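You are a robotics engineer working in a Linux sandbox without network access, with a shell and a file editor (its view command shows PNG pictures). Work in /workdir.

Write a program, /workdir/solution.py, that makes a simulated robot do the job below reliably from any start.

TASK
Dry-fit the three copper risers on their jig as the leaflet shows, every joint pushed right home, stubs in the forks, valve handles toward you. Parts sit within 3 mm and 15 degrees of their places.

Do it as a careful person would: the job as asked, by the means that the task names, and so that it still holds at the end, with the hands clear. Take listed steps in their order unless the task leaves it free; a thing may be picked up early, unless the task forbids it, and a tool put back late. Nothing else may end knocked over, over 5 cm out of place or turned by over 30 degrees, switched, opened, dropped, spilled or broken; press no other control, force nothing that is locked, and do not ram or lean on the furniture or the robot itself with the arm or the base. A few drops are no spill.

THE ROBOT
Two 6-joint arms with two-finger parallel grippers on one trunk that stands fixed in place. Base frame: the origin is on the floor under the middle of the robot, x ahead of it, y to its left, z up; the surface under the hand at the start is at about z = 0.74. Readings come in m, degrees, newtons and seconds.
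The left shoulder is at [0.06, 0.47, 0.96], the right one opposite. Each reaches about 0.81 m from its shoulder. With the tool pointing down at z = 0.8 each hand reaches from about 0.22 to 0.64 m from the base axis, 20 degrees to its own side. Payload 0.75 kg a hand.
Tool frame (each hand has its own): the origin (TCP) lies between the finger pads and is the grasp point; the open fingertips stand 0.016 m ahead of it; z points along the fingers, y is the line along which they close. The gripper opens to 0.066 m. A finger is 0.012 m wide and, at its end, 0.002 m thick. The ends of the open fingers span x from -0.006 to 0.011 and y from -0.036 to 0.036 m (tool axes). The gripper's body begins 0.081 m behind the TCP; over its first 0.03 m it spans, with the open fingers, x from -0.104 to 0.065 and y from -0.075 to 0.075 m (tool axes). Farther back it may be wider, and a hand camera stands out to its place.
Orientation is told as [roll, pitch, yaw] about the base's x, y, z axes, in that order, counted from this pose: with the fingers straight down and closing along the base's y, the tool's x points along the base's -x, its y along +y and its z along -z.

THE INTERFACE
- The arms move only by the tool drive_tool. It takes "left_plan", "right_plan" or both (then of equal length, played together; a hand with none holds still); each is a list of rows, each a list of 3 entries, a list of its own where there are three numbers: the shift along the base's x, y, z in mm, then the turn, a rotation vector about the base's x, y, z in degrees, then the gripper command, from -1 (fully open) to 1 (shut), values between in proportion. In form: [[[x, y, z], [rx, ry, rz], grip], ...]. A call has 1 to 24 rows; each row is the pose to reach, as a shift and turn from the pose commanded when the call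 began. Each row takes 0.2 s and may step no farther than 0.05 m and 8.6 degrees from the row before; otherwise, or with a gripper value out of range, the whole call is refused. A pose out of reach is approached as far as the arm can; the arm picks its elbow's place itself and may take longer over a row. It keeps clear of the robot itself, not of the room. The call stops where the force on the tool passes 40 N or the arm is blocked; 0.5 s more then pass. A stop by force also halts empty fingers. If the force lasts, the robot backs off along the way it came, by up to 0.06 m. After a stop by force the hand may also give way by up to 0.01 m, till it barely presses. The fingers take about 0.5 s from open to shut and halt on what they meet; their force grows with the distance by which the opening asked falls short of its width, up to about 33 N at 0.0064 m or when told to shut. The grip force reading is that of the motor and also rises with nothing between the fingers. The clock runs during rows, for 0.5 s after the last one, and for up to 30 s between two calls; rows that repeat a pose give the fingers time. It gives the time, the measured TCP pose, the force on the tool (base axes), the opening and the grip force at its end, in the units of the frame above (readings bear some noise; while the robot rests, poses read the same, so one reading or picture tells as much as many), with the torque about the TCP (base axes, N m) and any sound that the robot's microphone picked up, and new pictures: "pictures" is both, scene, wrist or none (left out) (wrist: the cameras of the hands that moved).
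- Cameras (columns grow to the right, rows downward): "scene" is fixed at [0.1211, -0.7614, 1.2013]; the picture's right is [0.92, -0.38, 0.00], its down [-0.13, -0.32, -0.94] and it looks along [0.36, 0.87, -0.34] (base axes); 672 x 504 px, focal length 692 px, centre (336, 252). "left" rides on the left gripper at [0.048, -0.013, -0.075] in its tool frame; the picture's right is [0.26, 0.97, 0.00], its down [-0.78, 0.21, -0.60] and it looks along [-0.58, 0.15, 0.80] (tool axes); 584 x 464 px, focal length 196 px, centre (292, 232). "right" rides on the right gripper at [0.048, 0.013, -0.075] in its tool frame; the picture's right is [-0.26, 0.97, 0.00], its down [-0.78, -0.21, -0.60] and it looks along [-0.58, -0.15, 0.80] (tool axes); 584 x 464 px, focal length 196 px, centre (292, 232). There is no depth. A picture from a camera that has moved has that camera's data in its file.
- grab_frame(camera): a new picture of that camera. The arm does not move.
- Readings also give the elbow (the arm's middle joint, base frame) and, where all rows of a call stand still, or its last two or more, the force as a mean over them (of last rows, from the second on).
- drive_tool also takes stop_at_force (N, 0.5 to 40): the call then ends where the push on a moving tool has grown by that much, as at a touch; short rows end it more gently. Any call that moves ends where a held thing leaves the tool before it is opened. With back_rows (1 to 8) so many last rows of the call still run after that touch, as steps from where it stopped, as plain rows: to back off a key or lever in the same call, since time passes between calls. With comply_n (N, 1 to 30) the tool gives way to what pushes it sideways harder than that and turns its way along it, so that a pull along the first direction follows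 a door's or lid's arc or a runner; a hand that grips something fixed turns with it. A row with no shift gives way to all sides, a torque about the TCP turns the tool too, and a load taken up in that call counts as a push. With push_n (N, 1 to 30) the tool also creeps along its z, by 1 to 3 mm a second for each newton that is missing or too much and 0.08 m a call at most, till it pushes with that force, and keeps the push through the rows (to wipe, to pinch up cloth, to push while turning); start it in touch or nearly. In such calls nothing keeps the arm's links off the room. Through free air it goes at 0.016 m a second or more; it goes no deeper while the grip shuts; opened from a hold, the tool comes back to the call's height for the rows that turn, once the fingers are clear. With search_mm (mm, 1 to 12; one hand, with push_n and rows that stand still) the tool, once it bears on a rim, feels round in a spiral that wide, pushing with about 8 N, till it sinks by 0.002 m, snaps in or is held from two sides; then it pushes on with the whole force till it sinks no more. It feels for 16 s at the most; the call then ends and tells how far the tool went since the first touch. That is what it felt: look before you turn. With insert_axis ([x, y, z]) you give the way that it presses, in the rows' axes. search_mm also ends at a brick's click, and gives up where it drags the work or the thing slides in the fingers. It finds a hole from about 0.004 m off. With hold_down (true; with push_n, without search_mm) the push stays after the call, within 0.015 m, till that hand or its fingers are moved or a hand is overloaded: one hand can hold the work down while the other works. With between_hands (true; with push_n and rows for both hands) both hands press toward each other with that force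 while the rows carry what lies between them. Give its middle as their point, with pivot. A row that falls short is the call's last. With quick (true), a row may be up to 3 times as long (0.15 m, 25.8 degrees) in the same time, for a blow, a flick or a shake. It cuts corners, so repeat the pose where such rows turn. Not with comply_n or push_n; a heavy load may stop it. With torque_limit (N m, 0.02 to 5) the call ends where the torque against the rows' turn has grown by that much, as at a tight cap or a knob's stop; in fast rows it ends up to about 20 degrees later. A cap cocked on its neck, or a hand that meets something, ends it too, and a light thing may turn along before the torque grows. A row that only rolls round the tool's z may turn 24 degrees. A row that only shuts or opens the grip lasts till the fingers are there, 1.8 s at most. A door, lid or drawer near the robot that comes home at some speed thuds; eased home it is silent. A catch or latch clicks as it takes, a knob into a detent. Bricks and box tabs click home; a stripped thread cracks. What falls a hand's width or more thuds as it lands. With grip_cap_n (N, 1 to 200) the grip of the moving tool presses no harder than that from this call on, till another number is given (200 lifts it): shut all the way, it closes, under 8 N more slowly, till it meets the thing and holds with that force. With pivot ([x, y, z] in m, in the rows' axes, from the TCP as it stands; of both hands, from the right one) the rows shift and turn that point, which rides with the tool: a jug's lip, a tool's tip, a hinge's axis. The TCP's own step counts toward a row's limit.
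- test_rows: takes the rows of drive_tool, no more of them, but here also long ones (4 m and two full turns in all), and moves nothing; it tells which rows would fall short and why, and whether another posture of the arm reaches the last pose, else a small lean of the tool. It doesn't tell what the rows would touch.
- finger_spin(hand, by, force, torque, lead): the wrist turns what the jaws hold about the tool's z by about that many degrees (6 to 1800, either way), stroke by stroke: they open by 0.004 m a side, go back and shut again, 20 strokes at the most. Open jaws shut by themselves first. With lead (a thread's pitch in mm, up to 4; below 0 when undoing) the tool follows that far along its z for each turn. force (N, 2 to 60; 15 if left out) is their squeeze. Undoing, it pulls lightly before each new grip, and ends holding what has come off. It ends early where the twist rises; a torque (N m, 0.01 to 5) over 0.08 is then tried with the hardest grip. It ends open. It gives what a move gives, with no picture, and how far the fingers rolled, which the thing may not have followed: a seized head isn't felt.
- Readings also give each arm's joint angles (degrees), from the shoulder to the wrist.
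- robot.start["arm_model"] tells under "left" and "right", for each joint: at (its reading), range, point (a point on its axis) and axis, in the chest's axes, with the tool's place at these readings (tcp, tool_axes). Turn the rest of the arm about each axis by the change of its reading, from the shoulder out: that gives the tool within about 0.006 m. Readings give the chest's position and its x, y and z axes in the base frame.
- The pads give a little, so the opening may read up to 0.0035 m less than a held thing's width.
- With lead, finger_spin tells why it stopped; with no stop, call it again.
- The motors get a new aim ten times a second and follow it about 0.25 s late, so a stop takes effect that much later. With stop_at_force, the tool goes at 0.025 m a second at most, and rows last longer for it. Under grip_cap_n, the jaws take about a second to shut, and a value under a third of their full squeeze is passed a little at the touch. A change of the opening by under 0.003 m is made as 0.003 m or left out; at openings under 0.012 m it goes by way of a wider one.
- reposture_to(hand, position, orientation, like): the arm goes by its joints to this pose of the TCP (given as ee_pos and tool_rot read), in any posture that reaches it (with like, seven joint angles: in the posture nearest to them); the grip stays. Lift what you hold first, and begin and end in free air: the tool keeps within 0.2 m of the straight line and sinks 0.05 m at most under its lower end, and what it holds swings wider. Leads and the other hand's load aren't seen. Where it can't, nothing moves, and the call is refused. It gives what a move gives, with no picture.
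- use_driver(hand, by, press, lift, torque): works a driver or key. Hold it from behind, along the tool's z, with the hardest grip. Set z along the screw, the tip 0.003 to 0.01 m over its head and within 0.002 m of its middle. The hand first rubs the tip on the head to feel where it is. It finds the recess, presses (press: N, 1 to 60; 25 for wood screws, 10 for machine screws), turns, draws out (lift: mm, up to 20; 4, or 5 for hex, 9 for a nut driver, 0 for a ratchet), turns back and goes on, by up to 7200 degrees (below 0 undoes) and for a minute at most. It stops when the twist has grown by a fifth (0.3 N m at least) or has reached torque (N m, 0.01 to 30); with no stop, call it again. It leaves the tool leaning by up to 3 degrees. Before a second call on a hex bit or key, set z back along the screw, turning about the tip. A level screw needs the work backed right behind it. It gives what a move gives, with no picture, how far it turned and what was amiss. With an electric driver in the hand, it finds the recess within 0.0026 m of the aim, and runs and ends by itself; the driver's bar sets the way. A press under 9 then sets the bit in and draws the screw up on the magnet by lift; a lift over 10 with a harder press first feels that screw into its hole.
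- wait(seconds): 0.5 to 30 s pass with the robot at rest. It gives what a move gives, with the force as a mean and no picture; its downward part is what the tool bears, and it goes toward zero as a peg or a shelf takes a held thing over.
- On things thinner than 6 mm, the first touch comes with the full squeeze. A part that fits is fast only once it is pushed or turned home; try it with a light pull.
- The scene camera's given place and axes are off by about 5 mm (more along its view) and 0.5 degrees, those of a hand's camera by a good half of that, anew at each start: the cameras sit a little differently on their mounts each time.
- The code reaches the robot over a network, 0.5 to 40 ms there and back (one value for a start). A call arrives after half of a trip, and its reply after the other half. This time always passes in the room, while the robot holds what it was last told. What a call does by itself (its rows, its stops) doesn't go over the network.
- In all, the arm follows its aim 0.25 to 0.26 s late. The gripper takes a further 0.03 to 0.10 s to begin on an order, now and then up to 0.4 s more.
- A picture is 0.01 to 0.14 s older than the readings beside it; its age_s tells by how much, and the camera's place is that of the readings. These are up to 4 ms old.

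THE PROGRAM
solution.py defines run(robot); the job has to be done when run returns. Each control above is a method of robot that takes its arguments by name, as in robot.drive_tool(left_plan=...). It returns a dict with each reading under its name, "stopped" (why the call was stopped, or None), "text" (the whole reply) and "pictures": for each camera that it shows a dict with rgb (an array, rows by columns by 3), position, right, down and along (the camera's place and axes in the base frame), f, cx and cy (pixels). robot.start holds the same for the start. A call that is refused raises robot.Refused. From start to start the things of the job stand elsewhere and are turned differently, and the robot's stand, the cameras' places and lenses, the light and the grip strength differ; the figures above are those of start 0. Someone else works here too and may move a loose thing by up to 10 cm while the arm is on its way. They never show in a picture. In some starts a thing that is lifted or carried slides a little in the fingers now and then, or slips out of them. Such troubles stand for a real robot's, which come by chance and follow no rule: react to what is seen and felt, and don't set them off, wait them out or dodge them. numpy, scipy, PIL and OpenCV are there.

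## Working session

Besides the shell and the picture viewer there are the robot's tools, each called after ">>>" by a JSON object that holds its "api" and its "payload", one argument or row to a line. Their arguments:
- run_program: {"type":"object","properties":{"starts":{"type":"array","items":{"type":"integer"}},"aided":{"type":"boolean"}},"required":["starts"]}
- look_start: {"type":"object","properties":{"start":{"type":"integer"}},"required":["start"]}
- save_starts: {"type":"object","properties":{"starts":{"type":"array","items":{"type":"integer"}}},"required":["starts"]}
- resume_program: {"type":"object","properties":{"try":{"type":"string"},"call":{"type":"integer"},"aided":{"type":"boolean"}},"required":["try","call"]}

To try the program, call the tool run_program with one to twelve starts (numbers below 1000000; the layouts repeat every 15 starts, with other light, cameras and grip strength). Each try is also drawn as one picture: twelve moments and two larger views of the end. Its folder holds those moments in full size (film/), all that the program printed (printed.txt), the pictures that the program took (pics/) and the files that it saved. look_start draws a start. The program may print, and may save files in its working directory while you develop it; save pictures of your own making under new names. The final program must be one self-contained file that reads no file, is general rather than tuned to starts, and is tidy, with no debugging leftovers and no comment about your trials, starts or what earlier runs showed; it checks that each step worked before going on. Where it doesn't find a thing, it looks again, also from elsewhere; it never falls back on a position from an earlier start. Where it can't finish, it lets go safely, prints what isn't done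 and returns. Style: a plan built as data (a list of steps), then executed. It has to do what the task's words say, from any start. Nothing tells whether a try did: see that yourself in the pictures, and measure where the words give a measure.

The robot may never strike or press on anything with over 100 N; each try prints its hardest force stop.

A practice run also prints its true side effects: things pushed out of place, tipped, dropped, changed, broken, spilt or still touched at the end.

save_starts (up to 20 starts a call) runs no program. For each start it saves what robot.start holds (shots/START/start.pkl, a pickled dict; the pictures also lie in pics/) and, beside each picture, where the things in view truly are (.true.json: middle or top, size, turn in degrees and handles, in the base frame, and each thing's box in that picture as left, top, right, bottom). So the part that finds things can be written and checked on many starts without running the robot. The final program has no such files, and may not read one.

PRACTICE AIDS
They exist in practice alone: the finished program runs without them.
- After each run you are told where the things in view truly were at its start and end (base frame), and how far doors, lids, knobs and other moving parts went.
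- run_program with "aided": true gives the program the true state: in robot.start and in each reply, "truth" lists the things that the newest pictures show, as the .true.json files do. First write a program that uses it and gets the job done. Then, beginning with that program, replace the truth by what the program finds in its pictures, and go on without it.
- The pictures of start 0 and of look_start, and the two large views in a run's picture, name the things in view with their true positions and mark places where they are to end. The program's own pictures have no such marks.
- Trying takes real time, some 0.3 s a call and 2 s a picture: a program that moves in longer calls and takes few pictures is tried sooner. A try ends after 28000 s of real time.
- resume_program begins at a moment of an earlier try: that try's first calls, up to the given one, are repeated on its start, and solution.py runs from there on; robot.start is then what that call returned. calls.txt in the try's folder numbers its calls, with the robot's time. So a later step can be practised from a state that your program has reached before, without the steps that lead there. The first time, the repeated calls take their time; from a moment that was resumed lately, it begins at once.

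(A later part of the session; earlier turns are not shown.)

```bash
cd /workdir && cat src/e_survey.py src/f_plan.py
```

```text
# ---------------------------------------------------------------- calibrating the arms

def match_features(views):
    """Features seen twice: the numbers of the two views, and the rays in their cameras' axes."""
    sift, found = cv2.SIFT_create(2500, contrastThreshold=0.02, enable_precise_upscale=True), []
    for view in views:
        grey = cv2.cvtColor(view.rgb, cv2.COLOR_RGB2GRAY)
        dark = cv2.morphologyEx((grey < 0.45 * np.median(grey)).astype(np.uint8), cv2.MORPH_OPEN, np.ones((9, 9)))
        keys, marks = sift.detectAndCompute(grey, 1 - cv2.dilate(dark, np.ones((11, 11))))
        rays = np.c_[(np.array([key.pt for key in keys]) - view.centre) / view.focus, np.ones(len(keys))]
        found.append((unit(rays), np.sqrt(marks / marks.sum(1, keepdims=True))))
    pairs, rays = [], []
    for (a, (rays_a, marks_a)), (b, (rays_b, marks_b)) in itertools.combinations(enumerate(found), 2):
        alike, rows = marks_a @ marks_b.T, np.arange(len(marks_a))
        best = alike.argmax(1)
        first, mutual = alike[rows, best], alike.argmax(0)[best] == rows
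        alike[rows, best] = 0
        sure = mutual & (1 - first < 0.5 * (1 - alike.max(1)))
        pairs.append(np.tile((a, b), (sure.sum(), 1)))
        rays.append(np.stack([rays_a[sure], rays_b[best[sure]]], 1))
    return np.vstack(pairs), np.vstack(rays)


def calibrate(arms, views):
    """Find the joints' offsets and the cameras' mounts that make matching rays meet. Gives the points where they do."""
    pairs, rays = match_features(views)
    scale = np.tile([2 * DEG] * 6 + [3 * MM] * 3 + [0.3 * DEG] * 3, 2)

    def cast(state):
        for arm, values in zip(arms, (state * scale).reshape(2, 12)):
            arm.offset, arm.mount = values[:6], values[6:]
        for view in views:
            view.T = view.arm.camera(view.counted + view.arm.offset)
        T = np.array([view.T for view in views])[pairs]
        return T[..., :3, 3], np.einsum("nkij,nkj->nki", T[..., :3, :3], rays)

    def misses(state):
        eyes, ways = cast(state)
        normals = np.cross(unit(eyes[:, 1] - eyes[:, 0])[:, None], ways)
        return (normals[:, 0] * ways[:, 1]).sum(1) / norm(norm(normals))

    state, crowd = np.zeros(24), np.bincount(pairs @ (len(views), 1))[pairs @ (len(views), 1)]
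    for blur in np.geomspace(3 * DEG, 0.1 * DEG, 14):
        miss = misses(state)
        J = np.stack([(misses(state + 1e-3 * e) - miss) / 1e-3 for e in np.eye(24)], 1)
        weighted = J.T / ((blur ** 2 + miss ** 2) ** 2 / blur ** 2 * (1 + crowd / 30))
        state -= np.linalg.solve(weighted @ J + np.eye(24), weighted @ miss + state)
    sound = np.abs(misses(state)) < 0.15 * DEG
    if sound.sum() < 500:
        raise Trouble("too few features match between the pictures")
    eyes, ways = (a[sound] for a in cast(state))
    normal = np.cross(ways[:, 0], ways[:, 1])
    far = (np.cross(eyes[:, 1] - eyes[:, 0], ways[:, 1]) * normal).sum(1) / (normal * normal).sum(1)
    return (eyes[:, 0] + far[:, None] * ways[:, 0])[(norm(normal) > 0.2) & (far > 0.05)]


# ---------------------------------------------------------------- finding the furniture

def find_jig(views):
    """The jig's frame: first by its red, blue and green labels, then by its outline."""
    chart, size = shift((0.3, -0.4, BENCH_HEIGHT + BOARD * MM)), (200, 320)
    x, y, yaw = grid(np.arange(size[0]), np.arange(size[1]), np.arange(-20, 21, 4) * DEG)
    seen, score = sum(view.from_above(view.unscreened, chart, size) for view in views), 1
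    for riser, tone, sign, least in (("hot", 1, 1, 0.8), ("cold", 2, -1, 0.25), ("return", 1, -1, 0.5)):
        share = sum(view.from_above((sign * view.tones[..., tone] > least) * view.unscreened, chart, size) for view in views)
        share = cv2.blur(share / (seen + 2), (19, 5)) - cv2.blur(share / (seen + 2), (31, 17))
        label = np.c_[y, x] + (turn(2, yaw) @ (-68, RISERS[riser], 0))[:, 1::-1] * MM / CELL
        score = score * sample(share, label).clip(0)
    best = score.argmax()
    jig = Thing("jig", JIG, chart @ frame(turn(2, yaw[best]), (x[best] * CELL, y[best] * CELL, 0)))
    for doubt in (4, 2):
        share = fit(views, [jig], {jig: spread(np.eye(3), doubt, doubt / 8 * np.array([1, 1, 3]))}, shaky=(0.3, 0.08))[jig]
    if share < 0.4:
        raise Trouble("the jig is not to be seen")
    return jig.T


def wedge(foot, ys):
    """The room taken by a leaflet that leans back from a line on the bench."""
    return Hull([(foot + x, y, z) for x, z in ((0, -BOARD), (300, -BOARD), (300, 270), (166, 270)) for y in ys], False)


NEIGHBOURS += [Shape(wedge(102, (314, 800))), Shape(wedge(73, (-800, -280)))]
LEAFLET = Shape(wedge(-2, (-228, 228)))


def find_leaflet(points, jig):
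    """The frame of the leaflet's foot, from the printed features behind the jig."""
    points = apply(inv(jig), points)
    points = points[(points[:, 0] > 0.04) & (np.abs(points[:, 1]) < 0.28) & (np.abs(points[:, 2] - 0.12) < 0.12)]
    points = points[::len(points) // 800 + 1]
    yaw, foot = grid(np.arange(-25, 25, 0.5) * DEG, np.arange(0.02, 0.3, 2 * MM))
    ahead = np.c_[np.cos(yaw), np.sin(yaw)] @ points[:, :2].T - (points[:, 2] + BOARD * MM) * np.tan(30 * DEG)
    near = np.abs(ahead - foot[:, None]) < 4 * MM
    best = near.sum(1).argmax()
    middle = np.percentile(points[near[best]] @ turn(2, yaw[best])[:, 1], (2, 98)).mean()
    return jig @ frame(turn(2, yaw[best])) @ shift((foot[best], middle, 0))


# ---------------------------------------------------------------- finding the parts

SIZE, LAYER, LAYERS = (204, 284), 6 * MM, 17


def opaque(things):
    """The things whose shapes are true enough to tell what they hide."""
    return [thing for thing in things if thing.shape in (JIG, RACK, FLANGE, *KINDS.values())]


def on_bench(part, mm):
    """The spread of a part that rests on the bench."""
    return spread(np.eye(3), (mm, mm, 0.8), (0.5, 0.5, 0.1 if part.shape.spins_freely(part.T) else 6), part.middle - part.T[:3, 3])


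class Chart:
    """How solid the space over the bench is: what shows as mat or wood from most sides is empty."""

    def __init__(self, views, jig):
        self.views, self.holes, self.T = views, jig @ RACK_HOLES, jig @ shift(np.array([-308, -320, -BOARD]) * MM)
        woods = [Thing("", Shape(shape.solids[0]), jig) for shape in (CRADLE, JIG, RACK)]
        tops = [wood.shape.solids[0].corners[:, 2].max() + BOARD * MM for wood in woods]
        empty, seen = np.zeros((2, LAYERS, *SIZE), np.float32)
        for view in views:
            masks, redness = [view.covered([wood]) for wood in woods], view.tones[..., 1] * view.unscreened
            mat = view.like_most(redness < -0.15, 0.12, 0.27)
            wood = view.like_most((redness > 0.15) & np.any(masks, 0), 0.06, 0.15)
            grounds = list(itertools.accumulate([mat] + [wood * mask for mask in masks], np.maximum))
            for k, z in enumerate((np.arange(LAYERS) + 0.6) * LAYER):
                empty[k] += view.from_above(grounds[np.searchsorted(tops, z)], self.T @ shift(z * Z), SIZE)
                seen[k] += view.from_above(view.unscreened, self.T @ shift(z * Z), SIZE)
        self.solid = np.pad((np.exp(-5 * empty / (seen + 1)) - 0.4) * (seen > 1.5), ((0, 5), (0, 0), (0, 0)))

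    def cells(self, thing, margin):
        """The cells within a margin of a thing."""
        corners = apply(inv(self.T) @ thing.T, np.vstack([s.corners for s in thing.shape.solids])) / (CELL, CELL, LAYER)
        x, y, k = grid(*[np.arange(max(int(low) - 2, 0), min(int(high) + 3, size))
                         for low, high, size in zip(corners.min(0), corners.max(0), (*SIZE, LAYERS))])
        inside = thing.shape.distance(apply(inv(thing.T) @ self.T, np.c_[x, y, k + 0.6] * (CELL, CELL, LAYER))) < margin
        return k[inside], x[inside], y[inside]

    def lacks(self, part):
        values = self.solid[self.cells(part, -1.5 * MM)]
        return len(values) > 0 and values.mean() < -0.25

    def explain(self, things):
        """Leave out what is known, and list the spots where something else stands on a floor."""
        taken = np.zeros(self.solid.shape, bool)
        for thing in things:
            taken[self.cells(thing, 1.5 * MM)] = True
        self.unknown, floor = self.solid * ~taken, np.minimum(taken.argmin(0), 6)
        spots = np.take_along_axis(self.unknown, floor[None] + 1, 0)[0] > 0
        self.spots = np.c_[np.argwhere(spots), floor[spots]]

    def guesses(self, kind, rest, highest, count, tried):
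        """The poses in which a resting part stands out best from its surroundings, with that contrast."""
        cells = np.stack(grid(np.arange(-24, 25), np.arange(-24, 25), np.arange(15)), 1)
        points = (cells + 0.6 * Z) * (CELL, CELL, LAYER)
        outside = kind.distance(apply(inv(rest), points))
        anchor = shift(-points[(outside < 0) & (cells[:, 2] == 1)].mean(0) * (1, 1, 0))
        core, shell = (RNG.permutation(points[mask])[:150] for mask in (outside < -MM, np.abs(outside - 5 * MM) < 2 * MM))
        weights = np.float32(np.r_[np.full(len(core), 1 / len(core)), np.full(len(shell), -1 / len(shell))])
        turns = frame(turn(2, np.arange(0, 1 if kind.spins_freely(rest) else 360, 8) * DEG)) @ anchor
        spots, strides = self.spots[self.spots[:, 2] <= highest], np.array([SIZE[1], 1, SIZE[0] * SIZE[1]])
        steps = [np.rint(apply(T, np.vstack([core, shell])) / (CELL, CELL, LAYER) - 0.6 * Z).astype(int) for T in turns]
        scores = np.array([self.unknown.take((spots @ strides)[:, None] + step @ strides, mode="wrap") @ weights for step in steps])
        poses, scores = self.T @ shift(spots * (CELL, CELL, LAYER)) @ turns[scores.argmax(0)] @ rest, scores.max(0)
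        middles = placed(poses, kind.middle)
        for middle in tried:
            scores[norm(middles - middle) < 6 * MM] = 0
        while count and scores.max(initial=0) > 0.05:
            best, count = scores.argmax(), count - 1
            tried.append(middles[best])
            yield poses[best], scores[best]
            scores[norm(middles - middles[best]) < (15 if kind.round else 8) * MM] = 0

    def outlined(self, part, things):
        """Fit a resting part in the views that show it best. Gives the share of its outline that was found."""
        points = apply(part.T, part.shape.skin[::len(part.shape.skin) // 12])
        views = sorted(self.views, key=lambda view: -np.mean(
            view.frames(points) & ~hidden(points, view.eye, view.screens[:2] + things)) ** 2 / norm(view.eye - part.middle))
        return fit(views[:6], things, {part: on_bench(part, 2.5)}, shaky=(0.4, 0.1), reach=8)[part]

    def handle_colour(self, valve):
        points = apply(valve.T, valve.shape.solids[-1].surface(4 * MM))
        tones = np.log(np.vstack([sample(view.colours, view.pixels(points))[view.frames(points)] for view in self.views])) @ TONES
        return "red" if (tones[:, 1] > 0.9).sum() > (tones[:, 2] < -0.35).sum() else "blue"


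def find_parts(chart, wanted, known, anyhow):
    """Look for parts by name: in their usual rests on the bench or in their holders, or else in any rest, on the jig too."""
    guesses, found, tried, screens = [], {}, {}, opaque(known)
    for effort in (3, 4, 6, 9):
        sure = [part for part, share in found.items() if share > 0.54]
        chart.explain(known + sure)
        for name in sorted(set(wanted)):
            kind, count = KINDS[name], wanted.count(name) - sum(part.name == name for part in sure)
            poses = [(hole, 0.7) for hole in chart.holes if name == "medium tube" and effort < 5]
            for i, rest in enumerate(kind.rests if anyhow else kind.rests[:name != "medium tube"]):
                if count:
                    poses += chart.guesses(kind, rest, 4 if anyhow else 1, count + effort, tried.setdefault((name, i), []))
            for pose, contrast in poses:
                part = Thing(name, kind, pose)
                share = chart.outlined(part, screens + [other for other in found if not overlap(part, [other], 3 * MM)])
                solid = [thing for thing in known if thing.shape is not RACK or name != "medium tube"]
                if share > 0.42 + 0.08 * anyhow and not overlap(part, solid, 4 * MM):
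                    if "valve" not in name or chart.handle_colour(part) in name:
                        guesses.append((share + 0.3 * contrast, part, share))
        found = {}
        for _, part, share in sorted(guesses, key=lambda guess: -guess[0]):
            if sum(other.name == part.name for other in found) < wanted.count(part.name) and not overlap(part, found, 3 * MM):
                found[part] = share
    return list(found)


# ---------------------------------------------------------------- planning

BERTHS = (28 * MM, 15 * MM, 15 * MM, 8 * MM)
GAPE = 11 * MM
BACK_OFF = 40 * MM
CLEARING, DETOUR = 9, 4


def route(arm, goal, things, berth):
    """Postures that lead to the goal and give the things a berth, found on a random road map; or None."""
    ends = np.array([arm.q, goal])
    tips, opening = arm.pose(ends)[:, :3, 3], max(arm.width, 0)
    leeway = clearance(arm.movers(ends, opening), things, berth) - 1.5 * MM

    def sound(q):
        need = (leeway + 0.15 * norm(arm.pose(q)[:, None, :3, 3] - tips)).min(1).clip(max=berth - 2 * MM)
        return clearance(arm.movers(q, opening), things, berth) >= need

    def between(a, b):
        travel = norm(np.diff(arm.pose(np.linspace(a, b, 6))[:, :3, 3], axis=0)).sum() + 0.12 * np.abs(b - a)[3:].max()
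        return np.linspace(a, b, int(travel / (9 * MM)) + 2)[1:]

    @cache
    def is_open(*edge):
        return sound(between(*nodes[list(edge)])).all()

    nodes = ends
    if is_open(0, 1):
        return between(*ends)
    share = np.clip(RNG.uniform(-0.4, 1.4, (300, 1)), 0, 1)
    share = np.clip(share + RNG.normal(size=(300, 6)) * share * (1 - share), 0, 1)
    T = arm.pose(ends[0] + share * (ends[1] - ends[0]))
    up, back, inward = RNG.uniform(-0.3, 1, (3, 300, 1)).clip(0) ** 2 * np.array([0.24, 0.14, 0.18])[:, None, None]
    nodes = arm.solve(shift(up * Z - back * T[:, :3, 2] + inward * unit(arm.shoulder - T[:, :3, 3]) * (1, 1, 0)) @ T)
    nodes = np.vstack([nodes[np.isfinite(strain(nodes)) & (up + back + inward > 15 * MM)[:, 0]], PARK])
    nodes = np.vstack([ends, nodes[sound(nodes)]])
    lengths = norm((nodes[:, None] - nodes) * (0.5, 0.5, 0.35, 0.15, 0.2, 0.1)) ** 2 + 0.08 ** 2
    for _ in range(120):
        previous, path = dijkstra(lengths, indices=1, return_predecessors=True)[1], [0]
        if previous[0] < 0:
            break
        while path[-1] != 1:
            path.append(previous[path[-1]])
        shut = [edge for edge in zip(path, path[1:]) if not is_open(*edge)]
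        for a, b in shut:
            lengths[a, b] = lengths[b, a] = 0
            lengths[[a, b]] *= 1.1
        if not shut:
            legs = []
            while len(path) > 1:
                far = next(i for i in range(len(path) - 1, 0, -1) if is_open(path[0], path[i]))
                legs.append(between(nodes[path[0]], nodes[path[far]]))
                path = path[far:]
            return np.vstack(legs)
    return None


class Station:
    """Where a part is taken or left: the poses it may have there, and the shifts by which it comes and goes.

    A pose may cost something, and may have a skew: the jaws then shut askew and swing the part round the hold.
    `fixed` things must not be touched; `movable` ones can be cleared away first, at a price.
    `snags` are arms and tool frames that have led to trouble. `care` prices a stretched arm, which moves less exactly.
    """

    def __init__(self, kind, poses, way, bench, fixed, movable, snags, costs=0.0, skews=0.0, care=0):
        self.kind, self.poses, self.way, self.bench, self.fixed, self.movable = kind, poses, way, bench, fixed, movable
        self.snags, self.care = snags, care
        self.costs, self.skews, self.tables = costs + np.zeros(len(poses)), skews + np.zeros(len(poses)), {}

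    def tools(self, grasps, poses):
        """Tool frames and the jaws' openings, for pairs of grasp and pose numbers."""
        grasps, skews, poses = self.kind.grasps[grasps], self.skews[poses], self.poses[poses]
        T = poses @ grasps.tool
        if skews.any():
            holds = placed(poses, grasps.middle)
            T = frame(turn(2, skews), holds) @ shift(-holds) @ T
        return T, (grasps.width + 11 * MM * np.abs(np.sin(skews))) / np.cos(skews) + GAPE

    def stops(self, grasps, poses):
        """The same on the whole way in and out."""
        T, openings = self.tools(grasps, poses)
        return (np.vstack([T @ shift(-back * BACK_OFF * Z) for back in (0, 0.4, 1)] + [shift(offset) @ T for offset in self.way]),
                np.concatenate([openings] * 3 + [self.kind.grasps.width[grasps]] * len(self.way)))

    @cached_property
    def pairs(self):
        """The pairs of grasp and pose that keep the hand off the bench, their tool frames and their costs."""
        upward = self.kind.grasps.tool[:, :3, 2] @ self.poses[:, 2, :3].T
        grasps, poses = np.nonzero(upward < 0.35)
        T, openings = self.tools(grasps, poses)
        height = lowest(inv(self.bench) @ T, openings)
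        keep = height > 0
        return grasps[keep], poses[keep], T[keep], (self.costs[poses] + 2 * np.clip(1 - height / (4 * MM), 0, 1) ** 2)[keep]

    def table(self, arm):
        """Cost of each grasp at each pose, by reach alone at first, and which have been checked for room."""
        if arm not in self.tables:
            grasps, poses, T, costs = self.pairs
            for tool in (tool for owner, tool in self.snags if owner is arm):
                costs = costs + 4 * np.exp(-(((T - tool)[:, :3] / (0.7, 0.7, 0.7, 40 * MM)) ** 2).sum((1, 2)))
            near = norm(T[:, :3, 3] - HAND * T[:, :3, 2] - arm.shoulder) < UPPER + FORE
            cost = np.full((len(self.kind.grasps), len(self.poses)), np.inf)
            q = arm.solve(T[near])
            cost[grasps[near], poses[near]] = costs[near] + strain(q) + self.care * (25 * DEG / (q[:, 2] - CRANK)) ** 2
            self.tables[arm] = cost, np.zeros(cost.shape, bool)
        return self.tables[arm]

    def check(self, arm, grasps):
        """Add the cost of the way and of tight room to the best poses of some grasps."""
        cost, checked = self.table(arm)
        grasps, poses = np.repeat(grasps, min(3, len(self.poses))), np.argsort(cost[grasps], 1, "stable")[:, :3].ravel()
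        fresh = ~checked[grasps, poses] & np.isfinite(cost[grasps, poses])
        grasps, poses = grasps[fresh], poses[fresh]
        if fresh.any():
            T, openings = self.stops(grasps, poses)
            q = arm.solve(T)
            strains, movers = strain(q).reshape(-1, len(grasps)), arm.movers(np.nan_to_num(q), openings, False)
            cost[grasps, poses] += strains.max(0) - strains[0] + 6 * np.clip(np.nan_to_num(
                np.ptp(q.reshape(-1, len(grasps), 6), axis=0).max(1)) - 35 * DEG, 0, None)
            for things, least, price in ((self.fixed, -2 * MM, np.inf), (self.movable, MM, CLEARING)):
                room = clearance(movers, things, 7 * MM).reshape(-1, len(grasps)).min(0)
                cost[grasps, poses] += np.where(room > least, 5 * (1 - room / (7 * MM)) ** 3, price)
            checked[grasps, poses] = True


class Visit:
    """A hand's call at a station: the part's pose, the tool's frame, the jaws' opening, its sweep and what lies in it."""

    def __init__(self, station, arm, grasp, pose):
        pair = np.array([grasp]), np.array([pose])
        (self.tool,), (self.opening,) = station.tools(*pair)
        T, openings = station.stops(*pair)
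        movers = arm.movers(arm.solve(T), openings, False)
        self.pose, self.way = station.poses[pose], station.way
        self.sweep = np.vstack([placed(frames[:, None], shape.bunches.mean(1)).reshape(-1, 3) for shape, frames in movers])
        self.blockers = [thing for thing in station.movable if clearance(movers, [thing], 2 * MM).min() <= 1 * MM]


Move = namedtuple("Move", "cost arm grasp visits")


def bound(arms, stations, merit):
    return min((merit + sum(station.table(arm)[0].min(1) for station in stations)).min() for arm in arms)


def choose_grasp(arms, stations, merit, limit=np.inf):
    """The cheapest arm and grasp that serve all the stations, if cheaper than the limit."""
    best = None
    for arm in sorted(arms, key=lambda arm: bound([arm], stations, merit)):
        tables = [station.table(arm) for station in stations]
        while True:
            total = merit + sum(cost.min(1) for cost, _ in tables)
            order = np.argsort(total)[:min(16, (total < limit).sum())]
            if not len(order):
                break
            grasp = order[0]
            poses = [cost[grasp].argmin() for cost, _ in tables]
            unchecked = [station for station, (_, checked), pose in zip(stations, tables, poses) if not checked[grasp, pose]]
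            if not unchecked:
                visits = [Visit(station, arm, grasp, pose) for station, pose in zip(stations, poses)]
                limit, best = total[grasp], Move(total[grasp], arm, grasp, visits)
                break
            unchecked[0].check(arm, order)
    return best


def viewpoints(arm, probes, things, screens, taste, distances, count=50000):
    """Postures from which the camera sees the probes well, the best first. `taste` prices the directions toward the eye."""
    spot, lens = probes.mean(0), twisted(arm.lens, arm.mount)
    way, far = unit(RNG.normal(size=(count, 3))), np.exp(RNG.uniform(*np.log(distances), count))
    eyes = spot + way * far[:, None]
    R = leaning(*RNG.uniform((-180, 0, -180), (180, 105, 180), (count, 3)).T * DEG)
    sight = lens[:3, :3] @ unit(np.c_[RNG.uniform(-0.8, 0.8, count), RNG.uniform(-0.8, 0.2, count), np.ones(count)]).T
    R = swing((R @ sight.T[..., None])[..., 0], -way) @ R
    T = frame(R, eyes - R @ lens[:3, 3])
    q = arm.solve(T)
    cost = strain(q) + taste(way) + (far / distances[0]) ** 2 + 0.15 * norm(np.nan_to_num(q) - arm.q)
    order, found = np.argsort(cost)[:np.isfinite(cost).sum()], []
    for batch in np.array_split(order[:1500], 10) + np.array_split(order[1500::5], 10):
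        if not len(batch) or len(found) > 3 and cost[batch[0]] > min(found)[0]:
            break
        room = clearance(arm.movers(q[batch], arm.width), things, 25 * MM)
        batch, room = batch[room > 10 * MM], room[room > 10 * MM]
        local = placed(inv(T[batch])[:, None], probes)
        unseen = (hidden(probes + 0 * local, eyes[batch, None], screens) | hidden(local, lens[:3, 3], fingers(arm.width), 3 * MM)
                  | (np.abs(project(lens, 1, local)) > (1.3, 1.05)).any(-1))
        found += zip(cost[batch] + 8 * unseen.mean(1) + (1 - room / (25 * MM)) ** 2, batch)
    return [q[i] for _, i in sorted(found)[:4]]
```

```bash
cd /workdir && cat src/g_job.py
```

```text
# ---------------------------------------------------------------- the plan

class Step(namedtuple("Step", "part riser base")):
    """A part goes on a riser, into or onto its base."""

    @property
    def key(self):
        return self.riser, self.part

    @property
    def below(self):
        return self.riser, self.base

    def __str__(self):
        return f"{self.part} of the {self.riser} riser"


PLAN = [
    Step("medium tube", "cold", "flange"), Step("medium tube", "hot", "flange"), Step("medium tube", "return", "flange"),
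    Step("tee", "cold", "medium tube"), Step("tee", "hot", "medium tube"), Step("elbow", "return", "medium tube"),
    Step("long tube", "cold", "tee"), Step("long tube", "hot", "tee"), Step("long tube", "return", "elbow"),
    Step("cap", "cold", "long tube"), Step("cap", "hot", "long tube"), Step("cap", "return", "long tube"),
    Step("short tube", "cold", "tee"), Step("short tube", "hot", "tee"),
    Step("blue valve", "cold", "short tube"), Step("red valve", "hot", "short tube"),
    Step("arrester", "cold", "blue valve"), Step("arrester", "hot", "red valve"),
]

AGENDA = ([("survey",), ("make_room",)] + [("mount", step) for step in PLAN]
          + [("review", step) for step in sorted(PLAN, key=lambda step: step.riser)
             if step.part in ("cap", "blue valve", "red valve", "arrester")])

# First views of the left hand (x, y, z in cm; azimuth, tilt, roll in degrees); the right hand mirrors them.
SURVEY = [(34, 18, 93, -30, 5, 0), (45, 27, 93, 20, 30, -60), (42, 14, 93, 5, 55, 0), (36, -2, 93, -20, 40, -40),
          (52, 8, 94, -15, 58, -150), (54, 22, 94, 10, 50, -160), (43, 2, 93, -55, 35, 120), (33, 8, 93, -50, 15, 90),
          (50, 8, 93, -85, 60, 0), (44, 0, 96, -75, 80, -20)]
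# Stretches of the bench to look over, from the jig (mm), and the room that things not yet seen may take.
ZONES = [(-230, 290), (-210, 150), (-70, 140), (-40, 270), (70, 220), (60, 50), (40, -170), (-200, -170), (-190, 0)]
UNSEEN = Shape(box((200, 900), (-900, 900), (700, 860), False),
               Hull([(x, y, z) for x, z in ((560, 740), (900, 740), (900, 1100), (770, 1100)) for y in (-900, 900)], False))
CLUTTER = Shape(box((-312, 200), (-400, 400), (-BOARD, 66), False))


def review_below(step):
    """The task of looking at the part that takes a step's part, unless that is a flange."""
    return [("review", other) for other in PLAN if other.key == step.below]


def is_level(T):
    return abs(T[2, 2]) < 0.5


def ring(radius, z=0):
    return turn(2, np.arange(6) * np.pi / 3)[:, :, 0] * radius + z * Z


# ---------------------------------------------------------------- knowing the bench

class Surveyor(Body):
    """Keeps the map: the fixtures, the loose parts, and the mounted ones with their places, by riser and name."""

    def __init__(self, robot):
        super().__init__(robot)
        self.fixtures, self.loose, self.mounted, self.places = [Thing("bench", UNSEEN, np.eye(4))], [], {}, {}
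        self.confirmed, self.snags, self.errand = [], [], None

    def things(self, *but):
        return [thing for thing in [*self.fixtures, *self.mounted.values(), *self.loose] if thing not in but]

    def go(self, arm, *goals):
        """Move to the first of these postures to which there is a clear way; the narrower the way, the slower."""
        for berth, q in itertools.product(BERTHS, goals):
            path = route(arm, q, self.things(arm.held) + self.other(arm).things(), berth)
            if path is not None:
                return self.move({arm: path}, berth + 4 * MM)
        raise NoWay(f"the {arm.name} arm finds no clear way")

    def park(self, *arms):
        """Bring arms to their rest. If one is hemmed in by the other, that goes first."""
        for arm in arms:
            if np.abs(arm.q - PARK).max() > 5 * DEG:
                try:
                    self.go(arm, PARK)
                except NoWay:
                    self.go(self.other(arm), PARK)
                    self.go(arm, PARK)

    def look(self, arm):
        return View(self.robot.grab_frame(camera=arm.name)["pictures"][arm.name], arm, self.other(arm))

    def photograph(self):
        """The first pictures, each time from a slightly different height."""
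        self.move({arm: PARK for arm in self.arms})
        views, lift = [], RNG.uniform(0, 1.5)
        for arm in self.arms:
            for x, y, z, azimuth, tilt, roll in SURVEY:
                R = leaning(-arm.sign * azimuth * DEG, tilt * DEG, -arm.sign * roll * DEG)
                self.go(arm, arm.solve(frame(R, np.array([x, -arm.sign * y, z + lift]) / 100)))
                views.append(self.look(arm))
            self.park(arm)
        return views

    def furnish(self, jig, points):
        self.jig, self.bench = Thing("jig", JIG, jig), jig @ shift(-BOARD * MM * Z)
        self.fixtures = [Thing("bench", BENCH, jig), self.jig, Thing("plinth", PLINTH, np.eye(4)),
                         Thing("leaflet", LEAFLET, find_leaflet(points, jig))]
        self.fixtures += [Thing("furniture", shape, jig) for shape in (RACK, CRADLE, *NEIGHBOURS)]
        for riser, place in FLANGES.items():
            self.places[riser, "flange"] = jig @ place
            self.mounted[riser, "flange"] = Thing("flange", FLANGE, self.places[riser, "flange"])
        for part, riser, base in PLAN:
            self.places[riser, part] = self.places[riser, base] @ outlet(base, part)
        self.landmarks = [self.jig, *self.mounted.values()]

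    def missing(self):
        have = Counter(thing.name for thing in self.things())
        return list((Counter(step.part for step in PLAN) - have).elements())

    def scout(self, spots, slant):
        """Look down on spots of the bench, each from a direction taken by chance."""
        views, clutter = [], Thing("clutter", CLUTTER, self.jig.T)
        self.fixtures.append(clutter)
        for spot in spots:
            arm, wish = self.left if spot[1] > 0 else self.right, unit(Z + slant * ring(1)[RNG.integers(6)])
            try:
                self.park(self.other(arm))
                self.go(arm, *viewpoints(arm, spot + ring(70 * MM), self.things(), self.things(clutter),
                                         lambda way: 8 * (1 - way @ wish), (0.16, 0.25)))
                views.append(self.look(arm))
            except Trouble:
                continue
        self.fixtures.remove(clutter)
        return views

    def search(self, views=(), near=None):
        """Find the missing parts: near a spot, if there is one to suspect, then all over the bench."""
        views, zones = list(views), apply(self.bench, np.c_[ZONES, np.full(len(ZONES), 10)] * MM)
        rounds = [(zones, 0.2, near is not None), (zones, 0.7, near is not None), (zones, 0.7, True)]
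        if near is not None:
            rounds[1] = rounds[0]
            rounds[0] = (np.r_[near[:2], BENCH_HEIGHT + 10 * MM] + ring(50 * MM)[[0, 2, 3, 5]], 0.5, True)
        for spots, slant, anyhow in rounds:
            views += self.scout(spots, slant)
            chart = Chart(views, self.jig.T)
            self.loose = [part for part in self.loose if not chart.lacks(part)]
            self.loose += find_parts(chart, self.missing(), self.things(), anyhow)
            if not self.missing():
                break
        self.park(*self.arms)

    def survey(self):
        views = self.photograph()
        points = calibrate(self.arms, views)
        self.furnish(find_jig(views), points)
        self.search(views)


# ---------------------------------------------------------------- choosing what to do

class Planner(Surveyor):
    """Finds grasps, and places on the bench to change them."""

    def station(self, part, poses, way, built, **options):
        fixed = self.fixtures[1:] + [thing for thing in built or self.mounted.values() if thing is not part]
        movable = [thing for thing in self.loose if thing is not part]
        return Station(part.shape, poses, way, self.bench, fixed, movable, self.snags, **options)

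    def resting(self, part, T, built=None, skews=(0,)):
        """The station of a part that rests at T."""
        kind, spins = part.shape, np.zeros(1)
        poses = shift(max(-apply(inv(self.bench) @ T, kind.skin)[:, 2].min(), 0) * Z) @ T @ kind.likenesses
        if kind.spins_freely(T):
            spins, skews = np.arange(0, 360, 10) * DEG, (0,)
        elif kind.round:
            spins = np.add.outer((0, 180), np.arange(-20, 21, 10) if len(skews) > 1 else (-10, 0, 10)).ravel() * DEG
            poses = poses @ frame(turn(2, np.arctan2(poses[:, 2, 1], poses[:, 2, 0])))
        poses = (poses[:, None] @ frame(turn(2, spins))).reshape(-1, 4, 4)
        poses, skews = np.tile(poses, (len(skews), 1, 1)), np.repeat(skews, len(poses)) * DEG
        stubs = [thing for thing in built or self.mounted.values() if is_level(thing.T)]
        roofed = clearance([(kind, shift(np.outer((30, 45), MM * Z)) @ T)], stubs, 20 * MM).min() < 15 * MM
        return self.station(part, poses, [8 * MM * Z] if roofed else [15 * MM * Z, 45 * MM * Z], built,
                            skews=skews, costs=7 * np.abs(skews) + 3 * roofed)

    def source(self, part, built=None):
        """The station of a loose part. A tube that lies far off may be taken askew where it has room to swing."""
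        skews, others = [0], self.things(part)
        far = min(norm(part.middle - arm.shoulder) for arm in self.arms) > 0.64
        for skew in (-45, -30, -15, 15, 30, 45) if far and "tube" in part.name else ():
            swung = Thing("", part.shape, frame(turn(2, 0.6 * skew * DEG), part.middle + 2 * MM * Z) @ shift(-part.middle) @ part.T)
            skews += [skew] * (not overlap(swung, others, 2 * MM))
        return self.resting(part, part.T, built, skews)

    def target(self, part, step, built=None):
        """The station at a step's joint. A stub comes down into its fork, and the jaws close level on what lies level."""
        place = self.places[step.key]
        poses = place @ frame(turn(2, np.arange(0, 360, 6) * DEG if part.shape.round else np.zeros(1)))
        axis, up = place[:3, 2] * MM, self.bench[:3, 2] * MM
        if not is_level(place):
            return self.station(part, poses, [-axis, 14 * axis, 28 * axis], built, care=4)
        way = [-6 * axis, 17 * axis, 18 * axis + 24 * up if step.part == "long tube" else 28 * axis]
        return self.station(part, poses, way, built, costs=(20 if step.part == "long tube" else 3) * poses[:, 2, 1] ** 2, care=4)

    def built_before(self, step):
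        """The flanges and the parts that are to be in place before a step."""
        return self.landmarks[1:] + [Thing(name, KINDS[name], self.places[riser, name]) for name, riser, _ in PLAN[:PLAN.index(step)]]

    def free_spots(self, part, shunned):
        """Roomy spots in front of the jig, off the sweep of the shunned visits: to the left, in the middle and to the right."""
        x, y = grid(np.arange(-270, -140, 10), np.arange(-220, 290, 10))
        spots = apply(self.bench, np.c_[x, y, 0 * x] * MM)
        room = np.min([thing.shape.distance(apply(inv(thing.T), spots + 5 * MM * Z)) for thing in self.things(part)[1:]]
                      + [norm((spots[:, None] + 40 * MM * Z - visit.sweep) * (1, 1, 0.6)).min(1) - 25 * MM for visit in shunned]
                      + [(x + 330) * MM], 0)
        merit = np.minimum(room, norm(part.shape.half) + 45 * MM) - 0.1 * np.abs(spots[:, 0] - 0.38)
        sides = np.digitize(spots[:, 1], (-0.06, 0.08)) + 9 * (room < norm(part.shape.half) + 8 * MM)
        return [spots[sides == side][merit[sides == side].argmax()] for side in range(3) if side in sides]

    def stages(self, part, built=None, shunned=()):
        """The stations where a part may be set down."""
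        rests = part.shape.rests[:{"tee": 2, "elbow": 1}.get(part.name, 2 if abs(part.T[2, 2]) < 0.9 else 1)]
        return [self.resting(part, frame(self.bench[:3, :3] @ turn(2, yaw * DEG), spot) @ rest, built)
                for spot in self.free_spots(part, shunned) for rest in rests
                for yaw in range(0, 1 if part.shape.spins_freely(rest) else 180 if "tube" in part.name else 360, 20)]

    def staging(self, part, step, limit=np.inf, shunned=()):
        """The best move that sets a part down where it can be taken for its step, or failing that, anywhere."""
        kind, built = part.shape, self.built_before(step)
        source, stages, target = self.source(part), self.stages(part, built, shunned), self.target(part, step, built)
        onward, best = [(target, kind.joining)] + ([] if limit < np.inf else [(None, 0)]), None
        if not choose_grasp(self.arms, [source], kind.carrying, limit):
            return None
        for goal, merit in onward:
            bounds = [bound(self.arms, [source, stage], kind.carrying) + (goal and bound(self.arms, [stage, goal], merit) or 0)
                      for stage in stages]
            for rank, i in enumerate(np.argsort(bounds)):
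                if bounds[i] + 0.1 * rank < limit:
                    second = choose_grasp(self.arms, [stages[i], goal], merit, limit) if goal else Move(20, None, None, None)
                    first = second and choose_grasp(self.arms, [source, stages[i]], kind.carrying, limit - second.cost)
                    if first:
                        best = first._replace(cost=first.cost + second.cost)
                        limit = best.cost
            if best:
                return best
        return None

    def next_move(self, step):
        """The part to take for a step, the move, and whether that move goes to the joint."""
        parts = [part for part in self.loose if part.name == step.part]
        if not parts:
            raise Missing(f"no {step.part} is to be found")
        target, best, limit = self.target(parts[0], step), None, np.inf
        for part in parts:
            target = self.target(part, step) if self.crowds_jig(part) or self.crowds_jig(parts[0]) else target
            move = choose_grasp(self.arms, [self.source(part), target], part.shape.joining, limit)
            if move:
                best, limit = (part, move, True), move.cost
        ideal = choose_grasp(self.arms, [target], parts[0].shape.joining)
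        if not ideal:
            raise Trouble(f"no hand can reach the {step.riser} riser with a {step.part}")
        for part in parts:
            move = limit - DETOUR > ideal.cost + 1.5 and self.staging(part, step, limit - DETOUR)
            if move:
                best, limit = (part, move, False), move.cost + DETOUR
        if not best:
            raise Trouble(f"no hand can take a {step.part}")
        return best

    def crowds_jig(self, part):
        x, y, _ = apply(inv(self.jig.T), part.middle)
        return x > -0.14 and abs(y) < 0.3

    def last_use(self, part):
        return [step for step in PLAN if step.part == part.name][-1]

    def shut_in(self, part):
        """Whether the risers will make a part much harder to take by the time it is needed."""
        now, later = (choose_grasp(self.arms, [self.source(part, built)], part.shape.carrying)
                      for built in (None, self.built_before(self.last_use(part))))
        return bool(now) and (not later or later.cost > now.cost + 2)
```

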